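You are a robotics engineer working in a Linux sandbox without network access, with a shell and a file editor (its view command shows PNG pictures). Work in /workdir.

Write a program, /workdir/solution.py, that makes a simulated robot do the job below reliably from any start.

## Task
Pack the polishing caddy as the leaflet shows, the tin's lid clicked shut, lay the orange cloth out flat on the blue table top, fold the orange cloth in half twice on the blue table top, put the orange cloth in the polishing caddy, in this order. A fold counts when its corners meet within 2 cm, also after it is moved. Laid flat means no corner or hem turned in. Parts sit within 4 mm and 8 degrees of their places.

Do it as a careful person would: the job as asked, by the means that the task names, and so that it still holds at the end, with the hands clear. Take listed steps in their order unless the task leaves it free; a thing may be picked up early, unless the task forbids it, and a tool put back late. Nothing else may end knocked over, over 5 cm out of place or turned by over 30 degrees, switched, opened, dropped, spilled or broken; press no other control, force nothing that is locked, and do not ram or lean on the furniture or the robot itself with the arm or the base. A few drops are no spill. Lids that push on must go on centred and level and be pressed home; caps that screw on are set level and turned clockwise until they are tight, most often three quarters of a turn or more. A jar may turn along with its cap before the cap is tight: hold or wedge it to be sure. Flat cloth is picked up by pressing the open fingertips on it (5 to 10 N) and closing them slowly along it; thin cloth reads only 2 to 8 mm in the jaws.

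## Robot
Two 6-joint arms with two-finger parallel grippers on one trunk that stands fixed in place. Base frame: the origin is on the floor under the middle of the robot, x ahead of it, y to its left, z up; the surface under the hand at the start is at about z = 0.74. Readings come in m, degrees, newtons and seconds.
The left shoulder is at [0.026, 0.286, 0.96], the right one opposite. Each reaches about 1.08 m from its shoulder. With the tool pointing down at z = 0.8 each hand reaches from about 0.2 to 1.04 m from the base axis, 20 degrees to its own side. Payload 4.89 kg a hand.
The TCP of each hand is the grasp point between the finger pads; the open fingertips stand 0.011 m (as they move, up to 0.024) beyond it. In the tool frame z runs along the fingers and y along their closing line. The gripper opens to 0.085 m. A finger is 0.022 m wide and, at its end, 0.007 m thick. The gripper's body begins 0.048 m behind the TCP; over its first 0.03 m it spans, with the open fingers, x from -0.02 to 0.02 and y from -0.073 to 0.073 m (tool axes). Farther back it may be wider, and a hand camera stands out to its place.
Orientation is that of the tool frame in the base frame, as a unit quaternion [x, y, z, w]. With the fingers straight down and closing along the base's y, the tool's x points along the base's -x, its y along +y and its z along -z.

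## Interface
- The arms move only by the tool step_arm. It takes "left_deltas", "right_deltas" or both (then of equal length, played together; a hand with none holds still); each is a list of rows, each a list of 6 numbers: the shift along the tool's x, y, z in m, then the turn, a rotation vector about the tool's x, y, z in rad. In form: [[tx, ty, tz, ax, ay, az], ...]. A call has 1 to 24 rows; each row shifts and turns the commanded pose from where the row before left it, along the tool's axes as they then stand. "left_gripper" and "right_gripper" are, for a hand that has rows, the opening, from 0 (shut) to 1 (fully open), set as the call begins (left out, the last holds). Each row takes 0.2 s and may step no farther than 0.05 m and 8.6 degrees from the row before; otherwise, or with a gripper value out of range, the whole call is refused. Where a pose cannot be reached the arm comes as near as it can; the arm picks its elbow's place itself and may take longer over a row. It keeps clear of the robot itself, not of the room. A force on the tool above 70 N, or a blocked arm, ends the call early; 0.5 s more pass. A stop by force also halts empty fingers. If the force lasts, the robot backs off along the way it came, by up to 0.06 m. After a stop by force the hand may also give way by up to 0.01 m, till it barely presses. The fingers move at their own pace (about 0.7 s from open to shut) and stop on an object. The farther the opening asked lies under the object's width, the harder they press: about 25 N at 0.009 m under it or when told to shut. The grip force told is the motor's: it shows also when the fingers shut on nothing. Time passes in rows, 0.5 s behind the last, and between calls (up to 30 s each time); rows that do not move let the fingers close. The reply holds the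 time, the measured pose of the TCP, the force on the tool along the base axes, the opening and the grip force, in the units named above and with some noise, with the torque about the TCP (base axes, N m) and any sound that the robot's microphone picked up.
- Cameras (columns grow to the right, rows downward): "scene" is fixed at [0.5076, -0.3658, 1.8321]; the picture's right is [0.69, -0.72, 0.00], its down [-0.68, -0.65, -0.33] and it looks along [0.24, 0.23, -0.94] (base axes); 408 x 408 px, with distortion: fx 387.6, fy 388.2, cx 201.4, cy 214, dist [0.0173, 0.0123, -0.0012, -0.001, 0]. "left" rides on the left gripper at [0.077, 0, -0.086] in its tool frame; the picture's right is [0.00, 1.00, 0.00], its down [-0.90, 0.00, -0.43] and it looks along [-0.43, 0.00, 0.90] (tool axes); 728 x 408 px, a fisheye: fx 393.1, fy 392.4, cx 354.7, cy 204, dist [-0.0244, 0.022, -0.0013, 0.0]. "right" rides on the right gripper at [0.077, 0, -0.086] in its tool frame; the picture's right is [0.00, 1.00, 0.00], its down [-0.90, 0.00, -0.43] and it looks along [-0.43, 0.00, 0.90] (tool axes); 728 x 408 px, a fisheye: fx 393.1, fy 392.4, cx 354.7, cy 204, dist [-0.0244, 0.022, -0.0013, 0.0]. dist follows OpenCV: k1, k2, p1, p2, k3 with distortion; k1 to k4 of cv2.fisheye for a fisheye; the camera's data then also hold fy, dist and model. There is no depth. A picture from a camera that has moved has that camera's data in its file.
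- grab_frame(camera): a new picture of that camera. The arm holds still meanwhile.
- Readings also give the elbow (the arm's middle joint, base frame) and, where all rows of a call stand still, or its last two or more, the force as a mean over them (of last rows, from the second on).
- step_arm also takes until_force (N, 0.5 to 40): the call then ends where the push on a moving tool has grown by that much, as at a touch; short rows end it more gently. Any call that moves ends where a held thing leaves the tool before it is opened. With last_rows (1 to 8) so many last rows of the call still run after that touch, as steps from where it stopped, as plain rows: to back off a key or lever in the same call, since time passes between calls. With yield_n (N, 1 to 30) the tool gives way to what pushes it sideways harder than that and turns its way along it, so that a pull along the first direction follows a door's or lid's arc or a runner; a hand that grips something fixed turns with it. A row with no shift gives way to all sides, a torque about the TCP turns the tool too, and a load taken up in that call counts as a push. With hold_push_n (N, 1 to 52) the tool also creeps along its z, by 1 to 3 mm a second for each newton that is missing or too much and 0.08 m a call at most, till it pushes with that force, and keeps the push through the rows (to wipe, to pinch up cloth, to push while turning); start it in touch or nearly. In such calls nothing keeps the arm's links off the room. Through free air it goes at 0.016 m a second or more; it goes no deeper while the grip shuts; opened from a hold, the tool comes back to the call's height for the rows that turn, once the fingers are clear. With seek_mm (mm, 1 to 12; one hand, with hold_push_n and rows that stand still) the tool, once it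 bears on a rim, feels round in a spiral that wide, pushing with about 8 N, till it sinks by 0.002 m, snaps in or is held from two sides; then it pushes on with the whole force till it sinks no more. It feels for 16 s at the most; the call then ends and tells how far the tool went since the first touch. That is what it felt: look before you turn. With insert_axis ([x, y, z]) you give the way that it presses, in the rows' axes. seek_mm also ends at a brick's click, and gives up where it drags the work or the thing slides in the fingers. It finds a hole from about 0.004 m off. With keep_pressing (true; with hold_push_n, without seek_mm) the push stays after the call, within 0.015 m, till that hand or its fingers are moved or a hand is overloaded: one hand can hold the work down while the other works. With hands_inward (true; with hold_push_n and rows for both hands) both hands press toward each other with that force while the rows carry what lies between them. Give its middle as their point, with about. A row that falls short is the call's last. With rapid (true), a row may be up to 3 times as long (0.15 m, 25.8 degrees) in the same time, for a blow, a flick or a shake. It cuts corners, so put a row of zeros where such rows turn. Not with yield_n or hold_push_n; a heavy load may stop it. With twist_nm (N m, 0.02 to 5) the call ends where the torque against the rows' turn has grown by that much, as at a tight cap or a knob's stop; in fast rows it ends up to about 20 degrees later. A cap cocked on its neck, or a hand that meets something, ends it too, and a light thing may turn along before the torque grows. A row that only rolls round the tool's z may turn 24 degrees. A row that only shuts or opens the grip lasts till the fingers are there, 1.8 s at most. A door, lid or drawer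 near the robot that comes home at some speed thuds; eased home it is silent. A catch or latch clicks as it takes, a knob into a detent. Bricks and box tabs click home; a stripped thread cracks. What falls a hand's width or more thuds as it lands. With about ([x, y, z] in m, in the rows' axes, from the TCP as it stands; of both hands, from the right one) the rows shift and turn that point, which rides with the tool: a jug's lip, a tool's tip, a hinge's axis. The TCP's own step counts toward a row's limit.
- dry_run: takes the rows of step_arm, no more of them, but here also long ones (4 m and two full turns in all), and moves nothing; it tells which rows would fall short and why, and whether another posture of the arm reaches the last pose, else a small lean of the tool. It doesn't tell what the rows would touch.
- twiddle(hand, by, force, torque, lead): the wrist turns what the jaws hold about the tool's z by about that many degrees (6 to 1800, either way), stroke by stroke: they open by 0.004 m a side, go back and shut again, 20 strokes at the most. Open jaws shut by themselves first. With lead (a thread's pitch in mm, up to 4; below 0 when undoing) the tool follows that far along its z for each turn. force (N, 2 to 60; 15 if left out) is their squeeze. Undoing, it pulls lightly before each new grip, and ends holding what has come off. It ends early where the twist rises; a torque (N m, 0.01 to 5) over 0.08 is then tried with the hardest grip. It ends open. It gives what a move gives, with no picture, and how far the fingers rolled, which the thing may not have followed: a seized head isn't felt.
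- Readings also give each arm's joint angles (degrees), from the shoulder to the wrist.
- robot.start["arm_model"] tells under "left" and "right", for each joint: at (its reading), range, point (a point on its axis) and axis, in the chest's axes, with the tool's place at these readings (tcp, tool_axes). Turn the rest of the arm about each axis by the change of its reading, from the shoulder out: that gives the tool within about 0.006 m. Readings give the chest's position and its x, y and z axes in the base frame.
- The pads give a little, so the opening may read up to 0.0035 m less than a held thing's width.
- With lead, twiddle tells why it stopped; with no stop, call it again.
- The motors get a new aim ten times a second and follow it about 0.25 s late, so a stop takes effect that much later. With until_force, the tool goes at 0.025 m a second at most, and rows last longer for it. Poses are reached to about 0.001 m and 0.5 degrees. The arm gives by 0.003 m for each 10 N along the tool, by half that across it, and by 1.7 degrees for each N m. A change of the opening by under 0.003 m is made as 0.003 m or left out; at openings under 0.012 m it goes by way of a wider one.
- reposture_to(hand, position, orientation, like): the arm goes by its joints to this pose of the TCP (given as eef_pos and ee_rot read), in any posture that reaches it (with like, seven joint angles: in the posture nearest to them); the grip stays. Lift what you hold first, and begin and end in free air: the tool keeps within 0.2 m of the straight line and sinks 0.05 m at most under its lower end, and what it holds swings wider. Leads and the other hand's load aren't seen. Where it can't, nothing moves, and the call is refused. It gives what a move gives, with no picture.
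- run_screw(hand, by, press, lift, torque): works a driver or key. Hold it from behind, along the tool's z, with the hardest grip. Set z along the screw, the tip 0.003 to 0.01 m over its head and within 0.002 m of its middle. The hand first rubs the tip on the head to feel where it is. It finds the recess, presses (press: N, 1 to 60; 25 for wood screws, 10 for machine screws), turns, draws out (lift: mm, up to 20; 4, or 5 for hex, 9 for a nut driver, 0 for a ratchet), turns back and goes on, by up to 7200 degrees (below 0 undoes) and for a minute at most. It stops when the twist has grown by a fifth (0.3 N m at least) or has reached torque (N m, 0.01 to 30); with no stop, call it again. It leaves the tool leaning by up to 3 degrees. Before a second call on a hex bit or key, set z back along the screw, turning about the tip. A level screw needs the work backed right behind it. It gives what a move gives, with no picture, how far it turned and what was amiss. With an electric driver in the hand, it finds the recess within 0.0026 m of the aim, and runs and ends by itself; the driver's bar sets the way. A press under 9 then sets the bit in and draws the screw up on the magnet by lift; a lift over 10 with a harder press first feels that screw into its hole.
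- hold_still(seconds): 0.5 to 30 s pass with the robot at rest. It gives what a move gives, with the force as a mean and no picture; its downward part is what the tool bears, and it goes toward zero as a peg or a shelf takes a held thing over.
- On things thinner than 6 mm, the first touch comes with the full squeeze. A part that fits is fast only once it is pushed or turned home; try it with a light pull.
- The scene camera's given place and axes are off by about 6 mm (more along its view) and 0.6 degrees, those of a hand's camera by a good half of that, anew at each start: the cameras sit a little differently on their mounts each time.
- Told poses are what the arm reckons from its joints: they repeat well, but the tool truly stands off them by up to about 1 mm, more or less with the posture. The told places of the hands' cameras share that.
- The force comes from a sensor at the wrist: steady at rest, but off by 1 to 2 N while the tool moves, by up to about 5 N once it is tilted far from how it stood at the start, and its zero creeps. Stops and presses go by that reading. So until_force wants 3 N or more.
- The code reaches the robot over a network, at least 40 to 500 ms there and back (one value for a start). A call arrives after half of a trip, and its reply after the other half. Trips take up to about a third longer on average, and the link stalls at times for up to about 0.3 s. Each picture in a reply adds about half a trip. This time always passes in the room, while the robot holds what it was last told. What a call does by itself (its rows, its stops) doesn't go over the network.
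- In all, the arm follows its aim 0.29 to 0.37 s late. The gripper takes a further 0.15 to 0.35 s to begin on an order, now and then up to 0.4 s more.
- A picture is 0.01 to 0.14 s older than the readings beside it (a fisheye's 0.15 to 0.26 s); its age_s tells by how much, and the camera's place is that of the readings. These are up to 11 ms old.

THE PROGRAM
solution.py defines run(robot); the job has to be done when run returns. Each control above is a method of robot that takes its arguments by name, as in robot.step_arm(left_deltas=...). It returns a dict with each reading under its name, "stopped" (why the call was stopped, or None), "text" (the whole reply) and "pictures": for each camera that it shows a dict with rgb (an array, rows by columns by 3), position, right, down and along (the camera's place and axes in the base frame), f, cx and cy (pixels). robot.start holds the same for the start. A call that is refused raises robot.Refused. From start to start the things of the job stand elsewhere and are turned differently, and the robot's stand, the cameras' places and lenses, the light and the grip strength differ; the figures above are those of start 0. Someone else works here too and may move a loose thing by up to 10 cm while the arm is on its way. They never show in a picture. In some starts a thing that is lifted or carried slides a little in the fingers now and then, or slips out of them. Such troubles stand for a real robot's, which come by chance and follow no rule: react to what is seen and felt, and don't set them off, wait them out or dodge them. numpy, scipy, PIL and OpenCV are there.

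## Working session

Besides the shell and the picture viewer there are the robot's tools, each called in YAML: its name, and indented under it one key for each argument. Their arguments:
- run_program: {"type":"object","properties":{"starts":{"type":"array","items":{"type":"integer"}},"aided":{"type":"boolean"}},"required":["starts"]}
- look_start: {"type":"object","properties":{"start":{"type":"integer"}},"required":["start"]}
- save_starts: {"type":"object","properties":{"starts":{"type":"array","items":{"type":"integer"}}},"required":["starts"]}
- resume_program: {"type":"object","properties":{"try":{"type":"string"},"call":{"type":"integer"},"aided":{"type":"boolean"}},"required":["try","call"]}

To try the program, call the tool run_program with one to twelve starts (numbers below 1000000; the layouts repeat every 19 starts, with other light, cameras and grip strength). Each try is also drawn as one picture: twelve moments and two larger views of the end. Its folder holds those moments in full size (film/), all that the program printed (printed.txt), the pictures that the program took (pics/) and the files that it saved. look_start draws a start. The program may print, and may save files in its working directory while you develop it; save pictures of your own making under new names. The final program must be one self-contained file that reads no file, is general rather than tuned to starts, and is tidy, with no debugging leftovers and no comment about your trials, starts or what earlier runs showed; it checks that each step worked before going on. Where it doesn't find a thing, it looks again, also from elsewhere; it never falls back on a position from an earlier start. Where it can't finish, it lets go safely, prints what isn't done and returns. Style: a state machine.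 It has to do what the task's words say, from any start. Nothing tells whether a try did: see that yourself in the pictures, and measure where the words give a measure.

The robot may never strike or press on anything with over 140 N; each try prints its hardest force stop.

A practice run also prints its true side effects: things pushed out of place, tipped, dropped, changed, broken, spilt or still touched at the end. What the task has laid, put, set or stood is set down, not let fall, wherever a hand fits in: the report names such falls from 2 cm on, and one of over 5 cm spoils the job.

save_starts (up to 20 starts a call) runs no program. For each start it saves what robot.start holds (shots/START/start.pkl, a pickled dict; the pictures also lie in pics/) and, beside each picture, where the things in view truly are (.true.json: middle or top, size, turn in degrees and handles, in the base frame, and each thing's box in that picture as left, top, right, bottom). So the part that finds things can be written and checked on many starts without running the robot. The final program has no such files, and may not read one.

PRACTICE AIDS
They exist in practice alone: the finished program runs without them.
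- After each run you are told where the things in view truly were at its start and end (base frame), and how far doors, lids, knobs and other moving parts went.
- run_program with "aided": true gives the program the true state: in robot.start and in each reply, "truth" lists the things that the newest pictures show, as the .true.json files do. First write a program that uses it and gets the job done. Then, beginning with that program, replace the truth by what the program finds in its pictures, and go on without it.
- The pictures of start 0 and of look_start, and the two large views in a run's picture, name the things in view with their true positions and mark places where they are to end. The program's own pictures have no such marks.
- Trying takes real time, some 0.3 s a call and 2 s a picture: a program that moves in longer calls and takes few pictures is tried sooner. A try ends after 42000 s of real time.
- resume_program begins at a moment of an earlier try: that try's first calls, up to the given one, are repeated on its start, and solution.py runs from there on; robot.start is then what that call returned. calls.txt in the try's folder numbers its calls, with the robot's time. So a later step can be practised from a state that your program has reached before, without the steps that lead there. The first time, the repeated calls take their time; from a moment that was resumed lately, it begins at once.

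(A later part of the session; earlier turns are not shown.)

```bash
cd /workdir; cat src/folding.py; cat build.sh; cat dev/hook.py
```

```text
# ---------------------------------------------------------------- the cloth's shapes and the hands' paths

SHEET, STRIP, PACKET = range(3)   # the cloth after no, one and two folds
SIZES = {SHEET: (CLOTH, CLOTH, 0.016), STRIP: (CLOTH, CLOTH / 2, 0.028), PACKET: (CLOTH / 2, CLOTH / 2, 0.036)}
BEARING, TILT = 84, 55            # how a hand comes along the table's edge to what hangs over it
OFF_EDGE, DIP = 0.0175, 0.031     # how far before that edge its fingertips are, and how far they first dip
STRIP_OUT, CORNER_OUT = 0.02, 0.035     # how far the strip's end and the packet's open corner hang over that edge
WIDEST_STRIP = 0.169              # a strip that is wider on average has hems that do not meet
FOUR_PLIES = 0.0036               # the least that the jaws read on the packet's four plies
Clamp = namedtuple("Clamp", "tip middle diagonal length roll")      # where and how the packet's open corner is held


def sides(corners):
    return np.roll(corners, -1, 0) - corners


def has_shape(cloth, shape):
    """Whether the outline is a rectangle of the size that the cloth has after that many folds."""
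    length, width, slack = SIZES[shape]
    errors = np.r_[np.sort(norm(sides(cloth.corners))) - [width, width, length, length],
                   norm(cloth.corners[:2] - cloth.corners[2:]) - np.hypot(length, width)]
    return abs(errors).max() < slack and abs(cloth.area - length * width) < slack * (length + width)


def hems(corners):
    """The sides of an outline that look most like a whole hem: as long as one, and square at both ends."""
    runs = sides(corners)
    ways = runs / norm(runs)[:, None]
    slant = abs((ways * np.roll(ways, 1, 0)).sum(1))
    cost = abs(norm(runs) - CLOTH) / 0.03 + 3 * (slant + np.roll(slant, -1)) + 2 * (corners + runs / 2)[:, 0]
    return [(corners[k], corners[k] + runs[k]) for k in np.argsort(cost) if cost[k] < cost.min() + 1]


def strip_ends(corners):
    """The near end and the far end of the strip, each from right to left."""
    return [end[np.argsort(end[:, 1])] for end in np.split(corners[np.argsort(corners[:, 0])], 2)]


def lay_curve(length, drag, rest, count):
    """How a hand lays down cloth that hangs this long: the share still to go, the distance from the end, the height."""
    return [(s, drag * s ** 3 + length * s ** 2, rest + (length + 0.004 - rest) * s) for s in np.linspace(1, 0, count)]


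def slanted(tip, bearing, tilt, yaw):
    """The shut fingertips at tip, pointing along bearing and tilted that far from straight down."""
    return pose_at(tip, yaw, toward(bearing) * tilt, TIP)


def tip_of(pose):
    return placed(Z * TIP, pose)


def pointing(pose):
    return unit(flat(axes(pose)[:, 2]))


def parted(pose, opening):
    """The pose at which the lower fingertip, at this opening, stands where it does in the shut pose."""
    _, line, along = axes(pose).T
    return shifted(pose, line * np.sign(line[2]) * opening / 2 + along * (TIP - tip_reach(opening)))


def dipped(poses, opening, back=0.0):
    """Open hands with the lower finger under the level of the table top, and this far back from the cloth."""
    return {h: shifted(parted(pose, opening), -Z * DIP - pointing(pose) * back) for h, pose in poses.items()}


def page_turn(edge, near, far, last_tilt):
    """Waypoints on which both hands carry the strip's overhanging end over to its far end."""
    along, waypoints = unit((far - near).sum(0)), [{} for _ in range(25)]
    across = np.cross(Z, along)
    for hand, side, corner, goal in zip(("right", "left"), (1, -1), near, far):
        start = np.array([edge - OFF_EDGE, corner[1] + side * 0.018, TABLE + 0.008])
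        beyond, inset = (start - goal) @ along + CLOTH + 0.008, (start - corner) @ across - 0.004 * (side > 0)
        end = at(goal - along * beyond + across * inset, TABLE + 0.014)
        for waypoint, t in zip(waypoints, np.linspace(0, 1, len(waypoints))):
            bearing = side * (BEARING + (180 - 2 * BEARING) * t)
            share = 0.25 * (1 - np.cos(np.pi * t)) + 0.5 * t
            tip = start + (end - start) * share + Z * 0.1 * (share / 0.36) ** 0.8 * abs((1 - share) / 0.64) ** 1.45
            waypoint[hand] = slanted(tip, bearing, TILT + (last_tilt - TILT) * t, bearing + 90 - side * 180 * t)
    return waypoints


def dangling(clamp, tip, angle, bend, tilt):
    """The waypoint of the hand that holds the packet's corner, turned by angle and bent down along the diagonal."""
    yaw = BEARING + clamp.roll
    frame = turn(angle) @ spin(np.cross(Z, clamp.diagonal) * bend) @ axes(slanted(tip, BEARING, tilt, yaw))
    return {"right": pose_of(tip, frame, yaw + angle, TIP)}


class Pinches:
    """Two pinches on the cloth that move as if they sat on one bar."""

    def __init__(self, poses):
        self.middle = at(np.mean([tip_of(pose) for pose in poses.values()], 0), TABLE + 0.002)
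        self.places = {h: (flat(tip_of(pose) - self.middle), pose[3]) for h, pose in poses.items()}

    def at(self, middle, angle=0.0, lean=(0.0, 0.0), left_lean=None):
        leans = {"right": lean, "left": lean if left_lean is None else left_lean}
        return {h: pose_at(middle + turn(angle) @ place, yaw + angle, leans[h], TIP) for h, (place, yaw) in self.places.items()}


# ---------------------------------------------------------------- folding

class Folding(Worker):
    """The steps that lay the cloth flat, fold it twice and put it in the tray."""

    def __init__(self, robot):
        super().__init__(robot)
        self.shape = None         # the shape that the cloth was last given
        self.open_corner = None   # where the packet's four free corners lie
        self.clamp = self.angle = None
        self.spreads, self.bite = 0, 0.022

    # -------- planning

    def roomiest(self, options, waypoints_of, opening, *but, enough=0.012):
        """The first option whose waypoints have room to spare, or else the one with the most room."""
        best = (-np.inf, None)
        for option in options:
            room = self.margin(waypoints_of(option), opening, *but)
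            if room > enough:
                return option
            best = max(best, (room, option), key=lambda pair: pair[0])
        if best[0] < -0.01:
            raise Trouble("there is no room to handle the cloth")
        return best[1]

    def leftmost(self, farthest):
        """The y up to which other things take up the table, as far out as this x."""
        posts = self.scene.posts("cloth")
        posts = posts[posts[:, 0] < farthest]
        return np.max(posts[:, 1] + posts[:, 2], initial=-0.5)

    def lay_path(self, clamp, angle, first_tilt, last_tilt):
        """Waypoints that lay the hanging packet along a diagonal of the tray; the last one is clear of it."""
        way = turn(angle) @ clamp.diagonal
        end = on_caddy(self.scene.caddy, [0, TRAY, TABLE]) + turn(angle) @ flat(clamp.tip - clamp.middle) + way * 0.006
        return [dangling(clamp, end + way * ahead + Z * height, angle, 15 * share, last_tilt + (first_tilt - last_tilt) * share)
                for share, ahead, height in lay_curve(clamp.length, 0.035, 0.022, 15) + [(0.0, -self.bite - 0.014, 0.034)]]

    def plan_lay(self, clamps):
        """Of the ways to hold the packet and the tray's four corners, the handiest; it should not hang by the bottles."""
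        def cost(option):
            clamp, angle, _, last_tilt = option
            way = wrap(heading(clamp.diagonal) + angle - self.scene.caddy[2] - 45)
            return abs(angle + 45) + 4 * abs(wrap(way, 90)) + 5 * (40 - last_tilt) + 20 * (clamp.roll > 0) + 200 * (abs(way) < 45)

        ways = np.add.outer(np.arange(45, 360, 90), (0, 8, -8)).ravel()
        angles = wrap(self.scene.caddy[2] + ways - heading(clamps[0].diagonal) + 70) - 70
        options = [(clamp, angle, *tilts) for clamp, angle, tilts in product(clamps, angles, ((55, 40), (40, 25), (40, 12)))]
        return self.roomiest(sorted(options, key=cost), lambda option: self.lay_path(*option)[::3], 0.022, "caddy", enough=0.006)

    # -------- handling

    def pinch(self, points, line, yaw, opening, force):
        """Presses both hands' open fingertips on the cloth, shuts them along the line and lifts a little."""
        arms, yaw = self.arms, yaw + wrap(heading(line) - 90 - yaw, 180)
        poses = {h: pose_at(at(point, TABLE + 0.005), yaw, back=tip_reach(opening)) for h, point in points.items()}
        self.hop({h: shifted(pose, Z * 0.02) for h, pose in poses.items()}, opening)
        zero = np.mean([arms.force(h)[2] for h in HANDS])
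        arms.go(poses, step=0.01)
        arms.stay(HANDS, 4, hold_push_n=force + float(np.clip(zero, -2, 2)))
        arms.nudge(HANDS, Z * (TIP - tip_reach(opening)) / 2, grip=0)
        arms.stay(HANDS, 2)
        pinches = Pinches({h: np.r_[arms.measured(h)[:3], poses[h][3:]] for h in HANDS})
        arms.nudge(HANDS, Z * 0.03, step=0.015)
        arms.rest()
        self.check_hold(*HANDS)
        return pinches

    def check_hold(self, *hands):
        if min(self.arms.width(h) for h in hands) < 0.001:
            raise Trouble("the fingers did not get the cloth")

    def release(self, inward, away):
        """Opens the pinches toward the cloth, so that the outer fingers stay where they are, and backs away."""
        arms = self.arms
        lines = {h: axes(arms.aim[h])[:, 1] * np.sign(axes(arms.aim[h])[:, 1] @ inward) for h in HANDS}
        arms.move(*[{h: shifted(arms.aim[h], lines[h] * 0.005 * k) for h in HANDS} for k in (1, 2, 3, 3, 3)], grip=0.03)
        arms.go(*[{h: shifted(arms.aim[h], Z * up - inward * out) for h in HANDS}
                  for out, up in ((away, 0.02), (away + 0.01, 0.06))], step=0.015)
        arms.go({h: raised(arms.aim[h], CRUISE) for h in HANDS})

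    def slide(self, poses, opening, **options):
        """Presses the left fingertips lightly on the cloth at the first pose and takes it along through the others."""
        arms = self.arms
        self.hop({"left": shifted(poses[0], Z * 0.025)}, opening)
        arms.go({"left": shifted(poses[0], Z * 0.012)})
        arms.rest()
        push = float(max(1.0, 4 + arms.force("left")[2]))
        arms.move({"left": shifted(poses[0], -Z * 0.006)}, until_force=3, step=0.004)
        arms.stay(["left"], 2, hold_push_n=push)
        level = arms.aim["left"][2] - poses[0][2]
        arms.go(*[{"left": shifted(pose, Z * level)} for pose in poses[1:] + poses[-1:]], hold_push_n=push, **options)
        arms.nudge(["left"], Z * 0.06, step=0.02)

    def clamp_overhang(self, poses, opening, back):
        """Slips the lower fingers under cloth that hangs over the table's edge, lifts it and shuts the upper ones on it."""
        arms = self.arms
        self.hop(dipped(poses, opening, back), opening)
        arms.go(dipped(poses, opening), step=0.012)
        arms.go({h: parted(pose, opening) for h, pose in poses.items()}, step=0.008)
        for width in (0.042, 0.026, 0.013, 0.0):
            arms.go({h: parted(pose, max(width, 0.003)) for h, pose in poses.items()}, grip=width)
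        arms.stay(poses, 2)
        self.check_hold(*poses)

    def unclamp(self, hands, opening):
        self.arms.move(*[{h: parted(self.arms.aim[h], opening) for h in hands}] * 2, grip=opening)

    # -------- states

    def inspect_cloth(self, middle=None, height=0.46, yaw=0):
        """Looks at the cloth and names the step that its shape and place call for."""
        scene = self.scene
        cloth = self.view_cloth(scene.cloth.corners.mean(0) if middle is None else middle, height, yaw)
        if scene.in_tray(cloth.corners.mean(0), 0.0):
            return "check_all"
        if has_shape(cloth, SHEET):
            self.shape = SHEET
            return "fold_once"
        if self.shape is None or not has_shape(cloth, self.shape):
            return "spread"
        if self.shape == STRIP:
            if cloth.area > WIDEST_STRIP * CLOTH:
                return "spread"
            near, far = strip_ends(cloth.corners)
            ready = abs(scene.edge - STRIP_OUT - near[:, 0].mean()) < 0.011 and abs(heading((far - near).sum(0))) < 4
            return "fold_again" if ready else "pull_strip"
        self.open_corner = cloth.corners[np.argmin(norm(cloth.corners - self.open_corner))]
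        askew = wrap(heading(self.open_corner - cloth.corners.mean(0)) + 150)
        return "take_packet" if abs(scene.edge - CORNER_OUT - self.open_corner[0]) < 0.007 and abs(askew) < 22 else "swing_packet"

    def spread(self):
        """Takes both ends of a hem, lets the cloth hang from them and lays it out, far side first."""
        arms, scene, choices = self.arms, self.scene, hems(self.scene.cloth.exact)
        if self.spreads >= 5:
            return None
        if self.shape == STRIP:
            choices = [min(choices, key=lambda hem: hem[0][1] + hem[1][1])]
        hem, self.shape = choices[self.spreads % len(choices)], None
        self.spreads += 1
        inward = np.cross(Z, unit(hem[1] - hem[0]))
        right, left = sorted(hem, key=lambda corner: corner[1] + 0.2 * corner[0])
        along, length = unit(left - right), CLOTH - 0.036
        points = {"right": right + along * 0.0165 + inward * 0.0135, "left": left - along * 0.0165 + inward * 0.0145}
        pinches, angle = self.pinch(points, inward, 0, 0.04, 6), wrap(90 - heading(along))
        x = max(scene.edge + 0.03, 0.45) + 0.032
        end = np.array([x, max(0.08, self.leftmost(x + 0.34) + 0.2), TABLE])
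        up = at(np.minimum(pinches.middle + inward * 0.07, [0.66, 1, 1]), TABLE + 0.27)
        hang = end + (X + Z) * (length + 0.03)
        arms.go(*[pinches.at(up + (hang - up) * t, angle * (0.15 + 0.85 * t), X * 28 * t) for t in np.linspace(0, 1, 13)], step=0.03)
        self.check_hold(*HANDS)
        arms.go(*[pinches.at(end + X * ahead + Z * height, angle, X * 28)
                  for _, ahead, height in lay_curve(length, 0.03, 0.008, 18)], step=0.035)
        self.release(X, 0.03)
        return self.inspect_cloth(end + X * 0.13)

    def fold_once(self):
        """Lifts the cloth by its middle line, so that the halves hang together, and lays it down as a strip."""
        arms, scene, corners = self.arms, self.scene, self.scene.cloth.exact
        a, b, c, d = np.roll(corners, -np.argmin(corners @ (X + Y)), 0)
        along, length = unit(c + d - a - b), CLOTH / 2 - 0.025
        across = np.cross(along, Z)
        points = {"right": (a + b) / 2 + along * 0.017 - across * 0.002, "left": (c + d) / 2 - along * 0.017 - across * 0.003}
        pinches, angle = self.pinch(points, across, 90, 0.05, 8), -heading(along)
        x = max(scene.edge + 0.03, 0.40) + 0.16
        end = np.array([x, max(0.04, self.leftmost(x + 0.2) + 0.13) - 0.042 + length, TABLE])
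        arms.go(pinches.at(pinches.middle + Z * (length + 0.04)), step=0.025)
        arms.go(pinches.at(end - Y * (length + 0.06) + Z * (length + 0.035), angle, -Y * 16), step=0.025)
        arms.rest()
        self.check_hold(*HANDS)
        arms.go(*[pinches.at(end - Y * ahead + Z * height, angle, -Y * (33 - 17 * share), -Y * (55 - 39 * share))
                  for share, ahead, height in lay_curve(length, 0.04, 0.012, 14)], step=0.025)
        self.release(-Y, 0.01)
        self.shape = STRIP
        return self.inspect_cloth(end - Y * 0.06, 0.34, 90)

    def pull_strip(self):
        """Slides the strip till its near end hangs over the table's edge, where both hands have room."""
        edge, (near, far) = self.scene.edge, strip_ends(self.scene.cloth.corners)
        along = unit((far - near).sum(0))

        def turning(lane):
            return page_turn(edge, *strip_ends(rectangle(0, CLOTH, lane, lane + CLOTH / 2, TABLE) + X * (edge - STRIP_OUT)), 50)[::2]

        lane = self.roomiest(max(0.13, 0.56 - edge) + np.arange(0, 0.121, 0.02), turning, 0.018)
        goal = np.array([edge - STRIP_OUT + 0.15, lane + CLOTH / 4, TABLE + 0.003])
        self.slide([pose_at(at(near.mean(0) + along * 0.15, goal[2]), heading(along), back=tip_reach(FULL)),
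                    pose_at(goal, back=tip_reach(FULL))], FULL, step=0.012)
        return self.inspect_cloth(goal, 0.34, 90)

    def fold_again(self):
        """Clamps both plies of the overhanging end from either side and turns it over like a page."""
        arms, edge, (near, far) = self.arms, self.scene.edge, strip_ends(self.scene.cloth.exact)
        tilt = self.roomiest((50, 45, 40), lambda tilt: page_turn(edge, near, far, tilt)[::2], 0.018)
        first, *rest = page_turn(edge, near, far, tilt)
        self.clamp_overhang(first, 0.066, 0.045)
        arms.go(*rest, angle=8.5)
        self.unclamp(HANDS, 0.018)
        arms.go({h: shifted(arms.aim[h], -pointing(arms.aim[h]) * 0.042) for h in HANDS}, step=0.012)
        arms.nudge(HANDS, Z * 0.09)
        self.shape, self.open_corner = PACKET, far[0]
        return self.inspect_cloth(far.mean(0) - X * CLOTH / 4, 0.34, 90)

    def swing_packet(self):
        """With one fingertip, turns the packet and brings its open corner over the table's edge."""
        edge, corner = self.scene.edge, self.open_corner
        out = unit(corner - self.scene.cloth.corners.mean(0))
        angle, pivot = wrap(-150 - heading(out)), corner - out * 0.15
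        finger = at(corner - out * max(0.052, 1.2 * (edge + 0.01 - corner[0])), TABLE + 0.005)
        turned = pivot + turn(angle) @ (corner - pivot)
        shift = X * (edge - CORNER_OUT - turned[0]) + Y * max(0.0, max(0.15, 0.58 - edge) - turned[1])
        yaw = wrap(heading(out) + 90 + angle / 2, 180) - angle / 2
        self.slide([pose_at(pivot + turn(angle * t) @ (finger - pivot) + shift * t ** 3, yaw + angle * t, back=TIP)
                    for t in np.linspace(0, 1, 19)], 0.0, angle=8.5)
        self.open_corner = turned + shift
        return self.inspect_cloth(self.open_corner - toward(-150) * 0.11, 0.34, 0)

    def take_packet(self):
        """Clamps all four free corners at once, deeper if the jaws read too thin for that, and lifts the packet by them."""
        arms, corner = self.arms, self.open_corner
        diagonal = unit(self.scene.cloth.corners.mean(0) - corner)
        tip, middle = np.array([self.scene.edge - OFF_EDGE, corner[1] + self.bite, TABLE + 0.006]), corner + diagonal * 0.111
        length = (middle - tip) @ diagonal + 0.111
        clamp = self.plan_lay([Clamp(tip, middle, diagonal, length, roll) for roll in (-90, 90)])[0]
        tilt = self.roomiest((55, 50, 45), lambda tilt: [dipped(dangling(clamp, tip, 0, 0, tilt), 0.068, 0.055)], 0.068)
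        self.park("left")
        poses = dangling(clamp, tip, 0, 0, tilt)
        self.clamp_overhang(poses, 0.068, 0.031 + self.bite)
        if arms.width("right") < FOUR_PLIES and self.bite < 0.035:
            self.unclamp(["right"], 0.068)
            arms.go(dipped(poses, 0.068), dipped(poses, 0.068, 0.031 + self.bite), step=0.012)
            self.bite += 0.008
            return self.inspect_cloth(middle, 0.34, 0)
        arms.go(*[dangling(clamp, tip + diagonal * length * 0.7 * t * t + Z * (length + 0.06) * t, 0, 15 * t, tilt + (TILT - tilt) * t)
                  for t in np.linspace(0, 1, 10)[1:]])
        self.check_hold("right")
        self.clamp, self.angle = clamp, 0.0
        return "carry_packet"

    def carry_packet(self):
        """Carries the packet over the tray; the other hand then looks whether the caddy is still there."""
        arms, scene, clamp = self.arms, self.scene, self.clamp
        plan = self.plan_lay([clamp])
        angle, tilt, z = plan[1] - self.angle, plan[2], TABLE + clamp.length + 0.13
        start, end = at(tip_of(arms.aim["right"]), z), at(tip_of(self.lay_path(*plan)[0]["right"]), z)
        middle = np.minimum((start + end) / 2, [0.68, 1, 2])
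        way = [dangling(clamp, (1 - t) ** 2 * start + 2 * t * (1 - t) * middle + t * t * (end + unit(middle - end) * 0.03),
                        self.angle + angle * t, 15, TILT + (tilt - TILT) * t - 25 * np.sin(np.pi * t) * (abs(angle) > 100))
               for t in np.linspace(0, 1, 12)]
        arms.go(*[{"right": arms.reach["right"].nearest(waypoint["right"])} for waypoint in way])
        self.angle, before = plan[1], scene.caddy
        for yaw in (-90, -60):
            self.hop({"left": overlook(before, 0.55, yaw, 35)})
            view = self.look("left")
            view.hide(placed(hand_points(0.0), arms.aim["right"]))
            view.hide_colour("cloth")
            if scene.update_caddy([view]):
                break
        self.park("left")
        return "lay_packet" if norm((scene.caddy - before) * [1, 1, 0.002]) < 0.012 else "carry_packet"

    def lay_packet(self):
        """Lays the packet in the tray, and draws the lower finger out along the diagonal."""
        arms, plan = self.arms, self.plan_lay([self.clamp])
        if abs(plan[1] - self.angle) > 20:
            return "carry_packet"
        first, *rest, out = self.lay_path(*plan)
        arms.go({"right": arms.reach["right"].nearest(shifted(first["right"], Z * 0.035))})
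        arms.rest()
        self.check_hold("right")
        arms.go(first, *rest, step=0.025)
        self.unclamp(["right"], 0.022)
        pose = parted(out["right"], 0.022)
        arms.go({"right": pose}, step=0.008)
        arms.go({"right": arms.reach["right"].nearest(np.r_[pose[:3] + Z * 0.08, pose[3], pose[4:] * 0.6])}, step=0.02)
        return "check_all"
#!/bin/sh
# build.sh [extra files]: concatenates the sources into solution.py
cd /workdir; cat src/motion.py src/pack.py src/vision.py src/finders.py src/scene.py src/packing.py src/folding.py src/job.py "$@" > solution.py
python3 -m py_compile solution.py && wc solution.py


import pickle, traceback, time, sys
_f=open('log.txt','w')
def _r(x):
    if isinstance(x,np.ndarray): return np.round(x,4).tolist()
    if isinstance(x,(float,np.floating)): return round(float(x),4)
    return x
def log(*a): print(*map(_r,a),file=_f,flush=True)
def mm(v): return np.round(np.asarray(v)*1000,1).tolist()
def things(r): return {x['name']+('_top' if 'top' in x else ''):x for x in (r.get('truth') or [])}
class Spy:
    def __init__(s,robot): s.r=robot; s.start=robot.start; s.Refused=robot.Refused; s.n=0; s.last=robot.start; s.T=things(robot.start); s.calls=0; s.job=None; s.state=''
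    def who(s):
        f=sys._getframe(2)
        while f.f_code.co_name in('move','go','stay','nudge','rest','look','<lambda>','<listcomp>','<dictcomp>','note','step_arm','hold_still'): f=f.f_back
        return f.f_code.co_name
    def note(s,L,k,hs):
        s.last=L; s.calls+=1; s.T.update(things(L))
        if L['clock']>LIMIT: log('!! TIME LIMIT'); raise KeyboardInterrupt
        notes=[l[:200] for l in L['text'].split('\n') if l and not l.startswith(('left_','right_','clock','chest','stops so','hardest')) and 'joints allow' not in l and 'mean' not in l]
        if hs or notes: log(f'#{s.calls} t{L["clock"]}',s.who(),hs and len(k[hs[0]+'_deltas']),{a:(round(float(v),2) if isinstance(v,float) else v) for a,v in k.items() if 'deltas' not in a and 'axis' not in a},*[f"{h[0]} {L[h+'_eef_pos']} F{L[h+'_ft_force']} w{L[h+'_width']}" for h in hs],*notes)
        if hs and s.state in CLOTHY and 'orange cloth' in s.T: s.cloth('  c')
        return L
    def cloth(s,tag):
        c=s.T['orange cloth']; C=np.array(c['own_corners'])
        log(tag,'own',np.round(C*1000).astype(int).tolist(),'open',c['lies_open'],'top',c['top_z'],'gap',int(1000*max(norm(a-b) for a in C for b in C)))
    def step_arm(s,**k): return s.note(s.r.step_arm(**k),k,[h for h in HANDS if h+'_deltas' in k])
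    def hold_still(s,**k): return s.note(s.r.hold_still(**k),k,[])
    def grab_frame(s,camera):
        r=s.r.grab_frame(camera=camera); s.calls+=1; s.T.update(things(r))
        d=dict(r['pictures'][camera]); d['truth']=things(r); d['all']=dict(s.T); d['reading']={k:v for k,v in s.last.items() if k not in('pictures','truth','text','arm_model')}
        d.update(s.job.cameras.get(camera,{}))
        name=f'p{s.n:02d}_{s.state}_{camera[0]}'; cv2.imwrite(name+'.png',np.asarray(d.pop('rgb'))[...,::-1]); pickle.dump(d,open(name+'.pkl','wb')); s.n+=1
        log(f'#{s.calls} pic',name)
        return r
CLOTHY=('fold_again','swing_packet','take_packet','lay_packet')
def report(J,spy):
    S,T=J.scene,spy.T
    if S.caddy is not None and 'polishing caddy' in T:
        K=T['polishing caddy']; log('   caddy',S.caddy,'err',mm(S.caddy[:2]-K['centre'][:2]),wrap(S.caddy[2]-K['yaw']))
        for n in PARTS:
            if n in S.parts and n in T and (n==J.name or spy.state in('survey','check_all')) and not(spy.state!='check_all' and spy.state.endswith(('cloth','spread','once','strip','again','packet'))):
                p=held_place(J.arms.measured(J.plan.hand),J.grip) if n==J.name and J.grip is not None else S.parts[n]
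                log('   ',n,T[n]['centre'],'tilt',T[n].get('tilt'),'err',mm(p.origin+p.frame[:,2]*PARTS[n].height/2-T[n]['centre']),'off seat',mm(T[n]['centre']-seat(np.array([*K['centre'][:2],K['yaw']]),n)-Z*PARTS[n].height/2) if spy.state.startswith(('check','insert','press')) else '')
    if spy.state in('survey','fetch') and J.plan: log('   plan',*J.plan)
    if S.cloth and spy.state not in('fetch','set_down','insert','check_seat','press_lid'):
        log('   seen',np.round(S.cloth.corners[:,:2]*1000).astype(int).tolist(),'area',S.cloth.area,'edge',S.edge,'shape',J.shape)
        if 'orange cloth' in T:
            O=np.array(T['orange cloth']['corners'])[:,:2]; log('   err',[mm(c-O[np.argmin(norm(O-c))]) for c in S.cloth.corners[:,:2]]); spy.cloth('   CLOTH')
def _wrap(name):
    f=getattr(Job,name)
    def g(J,*a,**k):
        spy=J.robot
        if a or k: return f(J,*a,**k)
        spy.job=J; spy.state=name; log('==',name,J.name if name in('set_down','insert','check_seat') else '','call',spy.calls); t=time.process_time()
        try: out=f(J)
        except Exception as e:
            log('!! TROUBLE',repr(e) if isinstance(e,Trouble) else traceback.format_exc()[-900:]); raise
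        finally:
            try: report(J,spy)
            except Exception: log('report',traceback.format_exc()[-300:])
        log('   ->',out,'cpu',round(time.process_time()-t,1))
        return None if out in STOP_AT else out
    setattr(Job,name,g)
STOP_AT=(); LIMIT=900
for _n in 'survey fetch set_down insert check_seat press_lid inspect_cloth spread fold_once pull_strip fold_again swing_packet take_packet carry_packet lay_packet check_all recover'.split(): _wrap(_n)
def _logged(cls,name,fmt):
    f=getattr(cls,name)
    def g(*a,**k):
        out=f(*a,**k); log('   .',name,*fmt(a,out)); return out
    setattr(cls,name,g)
_logged(Job,'lower',lambda a,o:[mm(o)])
_logged(Job,'seen_grip',lambda a,o:[mm(o[:3]),o[3]])
_logged(Job,'hook_lid',lambda a,o:[mm(o)])
_logged(Job,'sink',lambda a,o:[mm(o)])
_logged(Scene,'update_part',lambda a,o:[a[2],o,*([a[0].parts[a[2]].origin,round(float(a[0].parts[a[2]].frame[2,2]),3),round(a[0].parts[a[2]].share,2),a[0].in_seat(a[2])] if o else [])])
_logged(Job,'margin',lambda a,o:[o])
_logged(Job,'plan_lay',lambda a,o:[o[0].roll,*o[1:]])
_logged(Scene,'update_caddy',lambda a,o:[o,a[0].caddy])
def run(robot):
    try: Job(Spy(robot)).run()
    except KeyboardInterrupt: print('time limit')
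```

```bash
cd /workdir; cat src/motion.py src/pack.py src/job.py
```

```text
"""Packs the polishing caddy, lays the cloth flat, folds it twice and lays it in the caddy's tray."""
import re
from collections import Counter, namedtuple
from copy import copy
from itertools import combinations, product

import cv2
import numpy as np
from scipy.optimize import least_squares
from scipy.spatial.transform import Rotation

X, Y, Z = np.eye(3)
HANDS = ("left", "right")
TABLE = 0.74                      # height of the table top
FULL = 0.085                      # widest opening of the jaws
TIP = 0.0245                      # how far the shut fingertips stand beyond the TCP
DOWN = np.diag([-1.0, 1.0, -1.0])


class Trouble(Exception):
    """A step did not work out."""


# ---------------------------------------------------------------- geometry
# A pose is [x, y, z, yaw, lean_x, lean_y]: the TCP, the roll about the fingers and how many
# degrees the fingers lean from straight down toward the base's x and y.

def norm(v):
    return np.linalg.norm(v, axis=-1)


def unit(v):
    return np.asarray(v, float) / norm(v)


def at(v, z):
    return np.array([v[0], v[1], z], float)


def flat(v):
    return at(v, 0.0)


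def heading(v):
    return np.degrees(np.arctan2(v[1], v[0]))


def toward(angle):
    return np.array([np.cos(np.radians(angle)), np.sin(np.radians(angle)), 0.0])


def wrap(angle, period=360.0):
    return (angle + period / 2) % period - period / 2


def spin(degrees):
    return cv2.Rodrigues(np.radians(np.asarray(degrees, float)))[0]


def turn(angle):
    return spin(Z * angle)


def tip_reach(opening):
    """How far the fingertips stand beyond the TCP at this opening."""
    return TIP - 0.057 * (0.9956 - np.sqrt(1 - (opening / 0.114 - 0.094) ** 2))


def axes(pose):
    return spin([pose[5], -pose[4], 0.0]) @ turn(pose[3]) @ DOWN


def pose_at(point, yaw=0.0, lean=(0.0, 0.0), back=0.0):
    """The pose whose TCP stands `back` behind the point."""
    pose = np.array([*point, yaw, lean[0], lean[1]], float)
    pose[:3] -= axes(pose)[:, 2] * back
    return pose


def pose_of(point, frame, near_yaw, back=0.0):
    """As pose_at, for tool axes given as a matrix."""
    side = np.hypot(*frame[:2, 2])
    lean = frame[:2, 2] * np.degrees(np.arctan2(side, -frame[2, 2])) / max(side, 1e-9)
    yaw = heading((spin([-lean[1], lean[0], 0.0]) @ frame @ DOWN)[:, 0])
    return pose_at(point, near_yaw + wrap(yaw - near_yaw), lean, back)


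def leaning(point, yaw, lean, back=0.0):
    """A pose that leans about the closing line of the fingers."""
    return pose_at(point, yaw, toward(yaw) * lean, back)


def lean_of(pose):
    return pose[4:] @ toward(pose[3])[:2]


def shifted(pose, by):
    return np.r_[pose[:3] + by, pose[3:]]


def raised(pose, z):
    """The pose, lifted to the height z if it is lower."""
    return shifted(pose, Z * max(0.0, z - pose[2]))


def placed(points, pose):
    """From tool axes to the base frame."""
    return pose[:3] + points @ axes(pose).T


def box_points(xs, ys, zs):
    return np.stack(np.meshgrid(xs, ys, zs), -1).reshape(-1, 3)


def hand_points(opening):
    """Points on the outside of the fingers, the gripper, its camera and the wrist, in tool axes."""
    half, tip = opening / 2, tip_reach(opening)
    side = np.vstack([box_points([-0.011, 0, 0.011], [half, half + 0.008], [tip, tip - 0.018]),
                      box_points([-0.014, 0.014], [half, half + 0.02], [tip - 0.038]),
                      box_points([-0.02, 0, 0.02], [0.02, 0.035, 0.05 + half / 2], [-0.04, -0.07])])
    ring = np.array([toward(a) for a in range(0, 360, 30)])
    return np.vstack([side, side * [1, -1, 1],
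                      box_points([0.058, 0.077, 0.096], [-0.018, 0.018], [-0.068, -0.1]),
                      box_points([-0.06], [-0.025, 0.025], [-0.08, -0.13]),
                      *[ring * r - Z * z for r, z in ((0.04, 0.078), (0.045, 0.13), (0.06, 0.19), (0.065, 0.26))]])


def clearance(points, posts):
    """Least gap between points and upright posts, given as rows of x, y, radius and top."""
    if not len(posts):
        return 1.0
    beside = norm(points[:, None, :2] - posts[:, :2]) - posts[:, 2]
    return np.maximum(beside, points[:, None, 2] - posts[:, 3]).min()


# ---------------------------------------------------------------- the arms

BOWL = np.array([-Z] + [toward(a) * r - Z * np.sqrt(1 - r * r) for a in range(0, 360, 60) for r in (0.7, 1.0)])


class Reach:
    """Tells from the arm's model whether it can take a pose, and where its wrist then is."""

    def __init__(self, start, hand):
        model = start["arm_model"][hand]
        p, normal = np.array(model["point"]), np.array(model["axis"][1])
        span = lambda a, b: norm((a - b) - normal * ((a - b) @ normal))
        self.base = p[0] + start["chest position"]
        self.offset, self.forearm_offset = (p[5] - p[0]) @ normal, (p[4] - p[0]) @ normal
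        self.length = span(p[3], p[1]) + span(p[4], p[3])
        self.link = span(at(p[6], p[5][2]), p[5])
        self.hand = p[5][2] - model["tcp"][2]

    def posture(self, pose):
        """The wrist seen from the shoulder, the heading of the arm's plane and the way of the wrist's link."""
        z = axes(pose)[:, 2]
        wrist = pose[:3] - self.hand * z - self.base
        plane = heading(wrist) - np.degrees(np.arcsin(np.clip(self.offset / np.hypot(*wrist[:2]), -1, 1)))
        return wrist, plane, unit(-z[2] * toward(plane) + (z @ toward(plane)) * Z)

    def spare_length(self, wrist, plane, link):
        end = wrist - self.link * link
        return self.length - np.hypot(end @ toward(plane), end[2])

    def spare(self, pose):
        """Length that the arm has to spare at this pose; below zero as well if the wrist cannot roll so far."""
        x, _, z = axes(pose).T
        wrist, plane, link = self.posture(pose)
        roll = np.degrees(np.arctan2(np.cross(link, x) @ z, -link @ x))
        roll = pose[3] - plane + wrap(roll - pose[3] + plane)
        return min(self.spare_length(wrist, plane, link), (170 - abs(roll)) * 0.002, np.hypot(*wrist[:2]) - 0.22)

    def nearest(self, pose):
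        """The pose, drawn toward the shoulder if it is too far out."""
        lack = max(0.0, 0.015 - self.spare_length(*self.posture(pose)))
        return shifted(pose, unit(flat(self.base - pose[:3])) * lack * 1.2)

    def wrist_points(self, pose):
        """Points on the underside of the wrist's housings, which hang low when the hand is slanted."""
        wrist, plane, link = self.posture(pose)
        side = toward(plane + 90) * (self.forearm_offset - self.offset)
        end = wrist + self.base - self.link * link
        middles = np.array([end + side * k for k in (0.9, 0.45, 0.0)] + [end + link * self.link * k for k in (0.6, 1.2)])
        return np.vstack([(middles[:, None] + 0.05 * BOWL).reshape(-1, 3), end + side + 0.07 * BOWL])


class Arms:
    """Moves the hands through poses in the base frame and keeps the newest readings."""

    def __init__(self, robot):
        self.robot, self.last = robot, robot.start
        self.reach = {h: Reach(robot.start, h) for h in HANDS}
        self.aim = {h: np.zeros(6) for h in HANDS}
        self.aim = {h: self.measured(h) for h in HANDS}
        self.adrift = set()       # hands whose aim is only estimated, after a stop or a push
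        self.clicked = False

    def take(self, reply):
        self.last = reply
        self.clicked |= bool(re.search("heard:.*(snap|click)", reply["text"]))

    def measured(self, hand):
        frame = Rotation.from_quat(self.last[hand + "_ee_rot"]).as_matrix()
        return pose_of(self.last[hand + "_eef_pos"], frame, self.aim[hand][3])

    def force(self, hand):
        return np.array(self.last[hand + "_ft_force"])

    def width(self, hand):
        return self.last[hand + "_width"]

    def path(self, waypoints, step, angle):
        now = {h: self.aim[h] for h in waypoints[0]}
        path = {h: [] for h in now}
        for goal in waypoints:
            count = max(max(norm((goal[h] - now[h])[:3]) / step, norm((goal[h] - now[h])[3:]) / angle) for h in now)
            for h in now:
                path[h] += list(np.linspace(now[h], goal[h], max(1, int(np.ceil(count - 1e-6))) + 1)[1:])
            now = goal
        return path

    def rows(self, hand, poses):
        return [[*map(float, axes(a).T @ (b - a)[:3]), *map(float, Rotation.from_matrix(axes(a).T @ axes(b)).as_rotvec())]
                for a, b in zip([self.aim[hand]] + poses, poses)]

    def move(self, *waypoints, step=0.048, angle=8.0, grip=None, **options):
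        """Goes through waypoints ({hand: pose}). Returns False if the robot stopped it on the way."""
        path = self.path(waypoints, step, angle)
        for first in range(0, len(next(iter(path.values()))), 24):
            part = {h: poses[first:first + 24] for h, poses in path.items()}
            orders = {h + "_deltas": self.rows(h, poses) for h, poses in part.items()}
            if grip is not None:
                orders.update({h + "_gripper": float(np.clip(grip / FULL, 0, 1)) for h in part})
            self.take(self.robot.step_arm(**orders, **options))
            short = "out of reach" in self.last["text"]
            for h, poses in part.items():
                self.keep_track(h, poses[-1], short or self.last["stopped"], "hold_push_n" in options)
            if short:
                raise Trouble("an arm could not reach a pose")
            if self.last["stopped"]:
                return False
        return True

    def keep_track(self, hand, goal, cut_short, pushed):
        """Works out where the hand is commanded to be: a stop or a push leaves that off the goal."""
        self.aim[hand] = goal
        seen, give = self.measured(hand), 0.0003 * self.force(hand)
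        loaded = norm(self.force(hand)) > 3
        if cut_short:
            turned = norm((seen - goal)[3:]) > 1.5
            self.aim[hand] = shifted(seen if turned else np.r_[seen[:3], goal[3:]], -give * loaded)
            self.adrift.add(hand)
        elif pushed:
            along = axes(seen)[:, 2]
            self.aim[hand] = shifted(goal, along * (((seen - goal)[:3] - give) @ along))
            self.adrift.add(hand)

    def rest(self):
        """Waits till the hands are at rest; those in free air then take their aim from where they stand."""
        self.take(self.robot.hold_still(seconds=0.5))
        for hand in [h for h in self.adrift if norm(self.force(h)) < 3]:
            self.aim[hand] = np.r_[self.measured(hand)[:3], self.aim[hand][3:]]
            self.adrift.remove(hand)

    def go(self, *waypoints, **options):
        """A move through free air, which nothing should stop."""
        if not self.move(*waypoints, **options):
            raise Trouble(self.last["stopped"])

    def stay(self, hands, rows=1, **options):
        return self.move(*[{h: self.aim[h] for h in hands}] * rows, **options)

    def nudge(self, hands, by, **options):
        return self.move({h: shifted(self.aim[h], by) for h in hands}, **options)


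# ---------------------------------------------------------------- the things

# width, height: of the part; grip: height of the fingertips over its foot; well: where it goes along the row
Part = namedtuple("Part", "width height grip well")
PARTS = {"wax tin": Part(0.054, 0.034, 0.020, -0.070),         # in the leaflet's order
         "wax tin lid": Part(0.056, 0.013, 0.002, -0.070),
         "polish bottle": Part(0.038, 0.096, 0.034, -0.010),
         "tire shine bottle": Part(0.032, 0.086, 0.029, 0.041),
         "glass cleaner bottle": Part(0.026, 0.076, 0.028, 0.0865)}
TIN, LID = list(PARTS)[:2]
WELL_ROW, TRAY = 0.1055, -0.035   # the caddy's own y of its wells and of its tray's middle
FLOOR, BLOCK, RIM = TABLE + 0.004, TABLE + 0.020, TABLE + 0.030
CLOTH = 0.312                     # length of the cloth's sides


def on_caddy(caddy, points):
    """From the caddy's own x and y, and a height, to the base frame. caddy is [x, y, yaw]."""
    return np.asarray(points, float) @ turn(caddy[2]).T + flat(caddy)


def seat(caddy, name):
    return on_caddy(caddy, [PARTS[name].well, WELL_ROW, FLOOR + (0.0235 if name == LID else 0.0)])


def outline(corners, gap=0.012):
    return np.vstack([np.linspace(a, b, int(norm(b - a) / gap) + 2) for a, b in zip(corners, np.roll(corners, -1, 0))])


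def rectangle(x0, x1, y0, y1, z):
    return np.array([[x0, y0, z], [x1, y0, z], [x1, y1, z], [x0, y1, z]])


def as_posts(points, radius):
    return np.insert(np.reshape(points, (-1, 3)), 2, radius, axis=1)


# ---------------------------------------------------------------- the whole job

MOST_STEPS, MOST_TROUBLES = 90, 10


class Job(Packing, Folding):
    """The state machine: each state is a method that returns the name of the next one, or None at the end."""

    def __init__(self, robot):
        super().__init__(robot)
        self.troubles, self.checks, self.stowed = 0, 0, False

    def let_everything_go(self):
        """Lowers what the hands hold till it rests, opens them and takes them up."""
        arms = self.arms
        for hand in HANDS:
            if self.grip is not None and hand == self.plan.hand or 0.001 < arms.width(hand) < 0.012:
                arms.nudge([hand], Z * min(0.0, TABLE + 0.012 - tip_of(arms.aim[hand])[2]), until_force=4, step=0.02)
        self.grip = None
        for hand in HANDS:
            arms.stay([hand], grip=min(FULL, arms.width(hand) + 0.025))
        for hand in HANDS:
            arms.move({hand: raised(arms.aim[hand], CRUISE)}, step=0.025)

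    def recover(self):
        """Frees the hands after a step has failed, so that the work can go on from a new look at the table."""
        self.arms.rest()
        if self.grip is not None and not self.still_holding():
            self.scene.parts.pop(self.name)
            self.grip = None
        if self.grip is not None and self.troubles % 3:
            return "set_down"
        self.let_everything_go()
        return "survey"

    def check_all(self):
        """Looks into the caddy, from more sides if need be, to see that everything is in its place."""
        scene, views, seen = self.scene, [], {TIN}
        self.checks += 1
        self.park("left")
        for yaw in (0, 70, -70):
            self.hop({"right": overlook(scene.caddy, 0.34, yaw)})
            views.append(self.look("right"))
            bare = copy(views[-1])
            bare.hide_colour("cloth")
            scene.update_caddy([bare])
            seen |= {name for name in PARTS if name not in seen and sure(fit_seat(views[-1:], scene.caddy, name), 0.65)}
            cloth = find_cloth(views, scene.caddy)
            scene.cloth = cloth or scene.cloth
            self.stowed = bool(cloth and has_shape(cloth, PACKET) and scene.in_tray(cloth.corners, 0.012))
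            if self.stowed and len(seen) == len(PARTS):
                break
        scene.packed = [name for name in scene.packed if name in seen]
        return "fetch" if scene.loose() and self.checks < 3 else None

    def undone(self):
        tasks = {f"the {name} is not in its place": name in self.scene.packed for name in PARTS}
        tasks.update({"the cloth is not laid flat": self.shape is not None, "the cloth is not folded twice": self.shape == PACKET,
                      "the cloth does not lie folded in the caddy": self.stowed})
        return [task for task, done in tasks.items() if not done]

    def run(self):
        state = "survey"
        for _ in range(MOST_STEPS):
            try:
                state = getattr(self, state)()
            except Exception as trouble:
                print(f"{state} failed: {trouble}")
                state, self.troubles = "recover", self.troubles + 1
            if state is None or self.troubles > MOST_TROUBLES:
                break
        try:
            if state is not None:
                self.let_everything_go()
            self.park(*HANDS)
        except (Trouble, self.robot.Refused) as trouble:
            print(f"The hands are not parked: {trouble}")
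        print("Not done: " + "; ".join(self.undone()) + "." if self.undone() else "The job is done.")


def run(robot):
    Job(robot).run()
```

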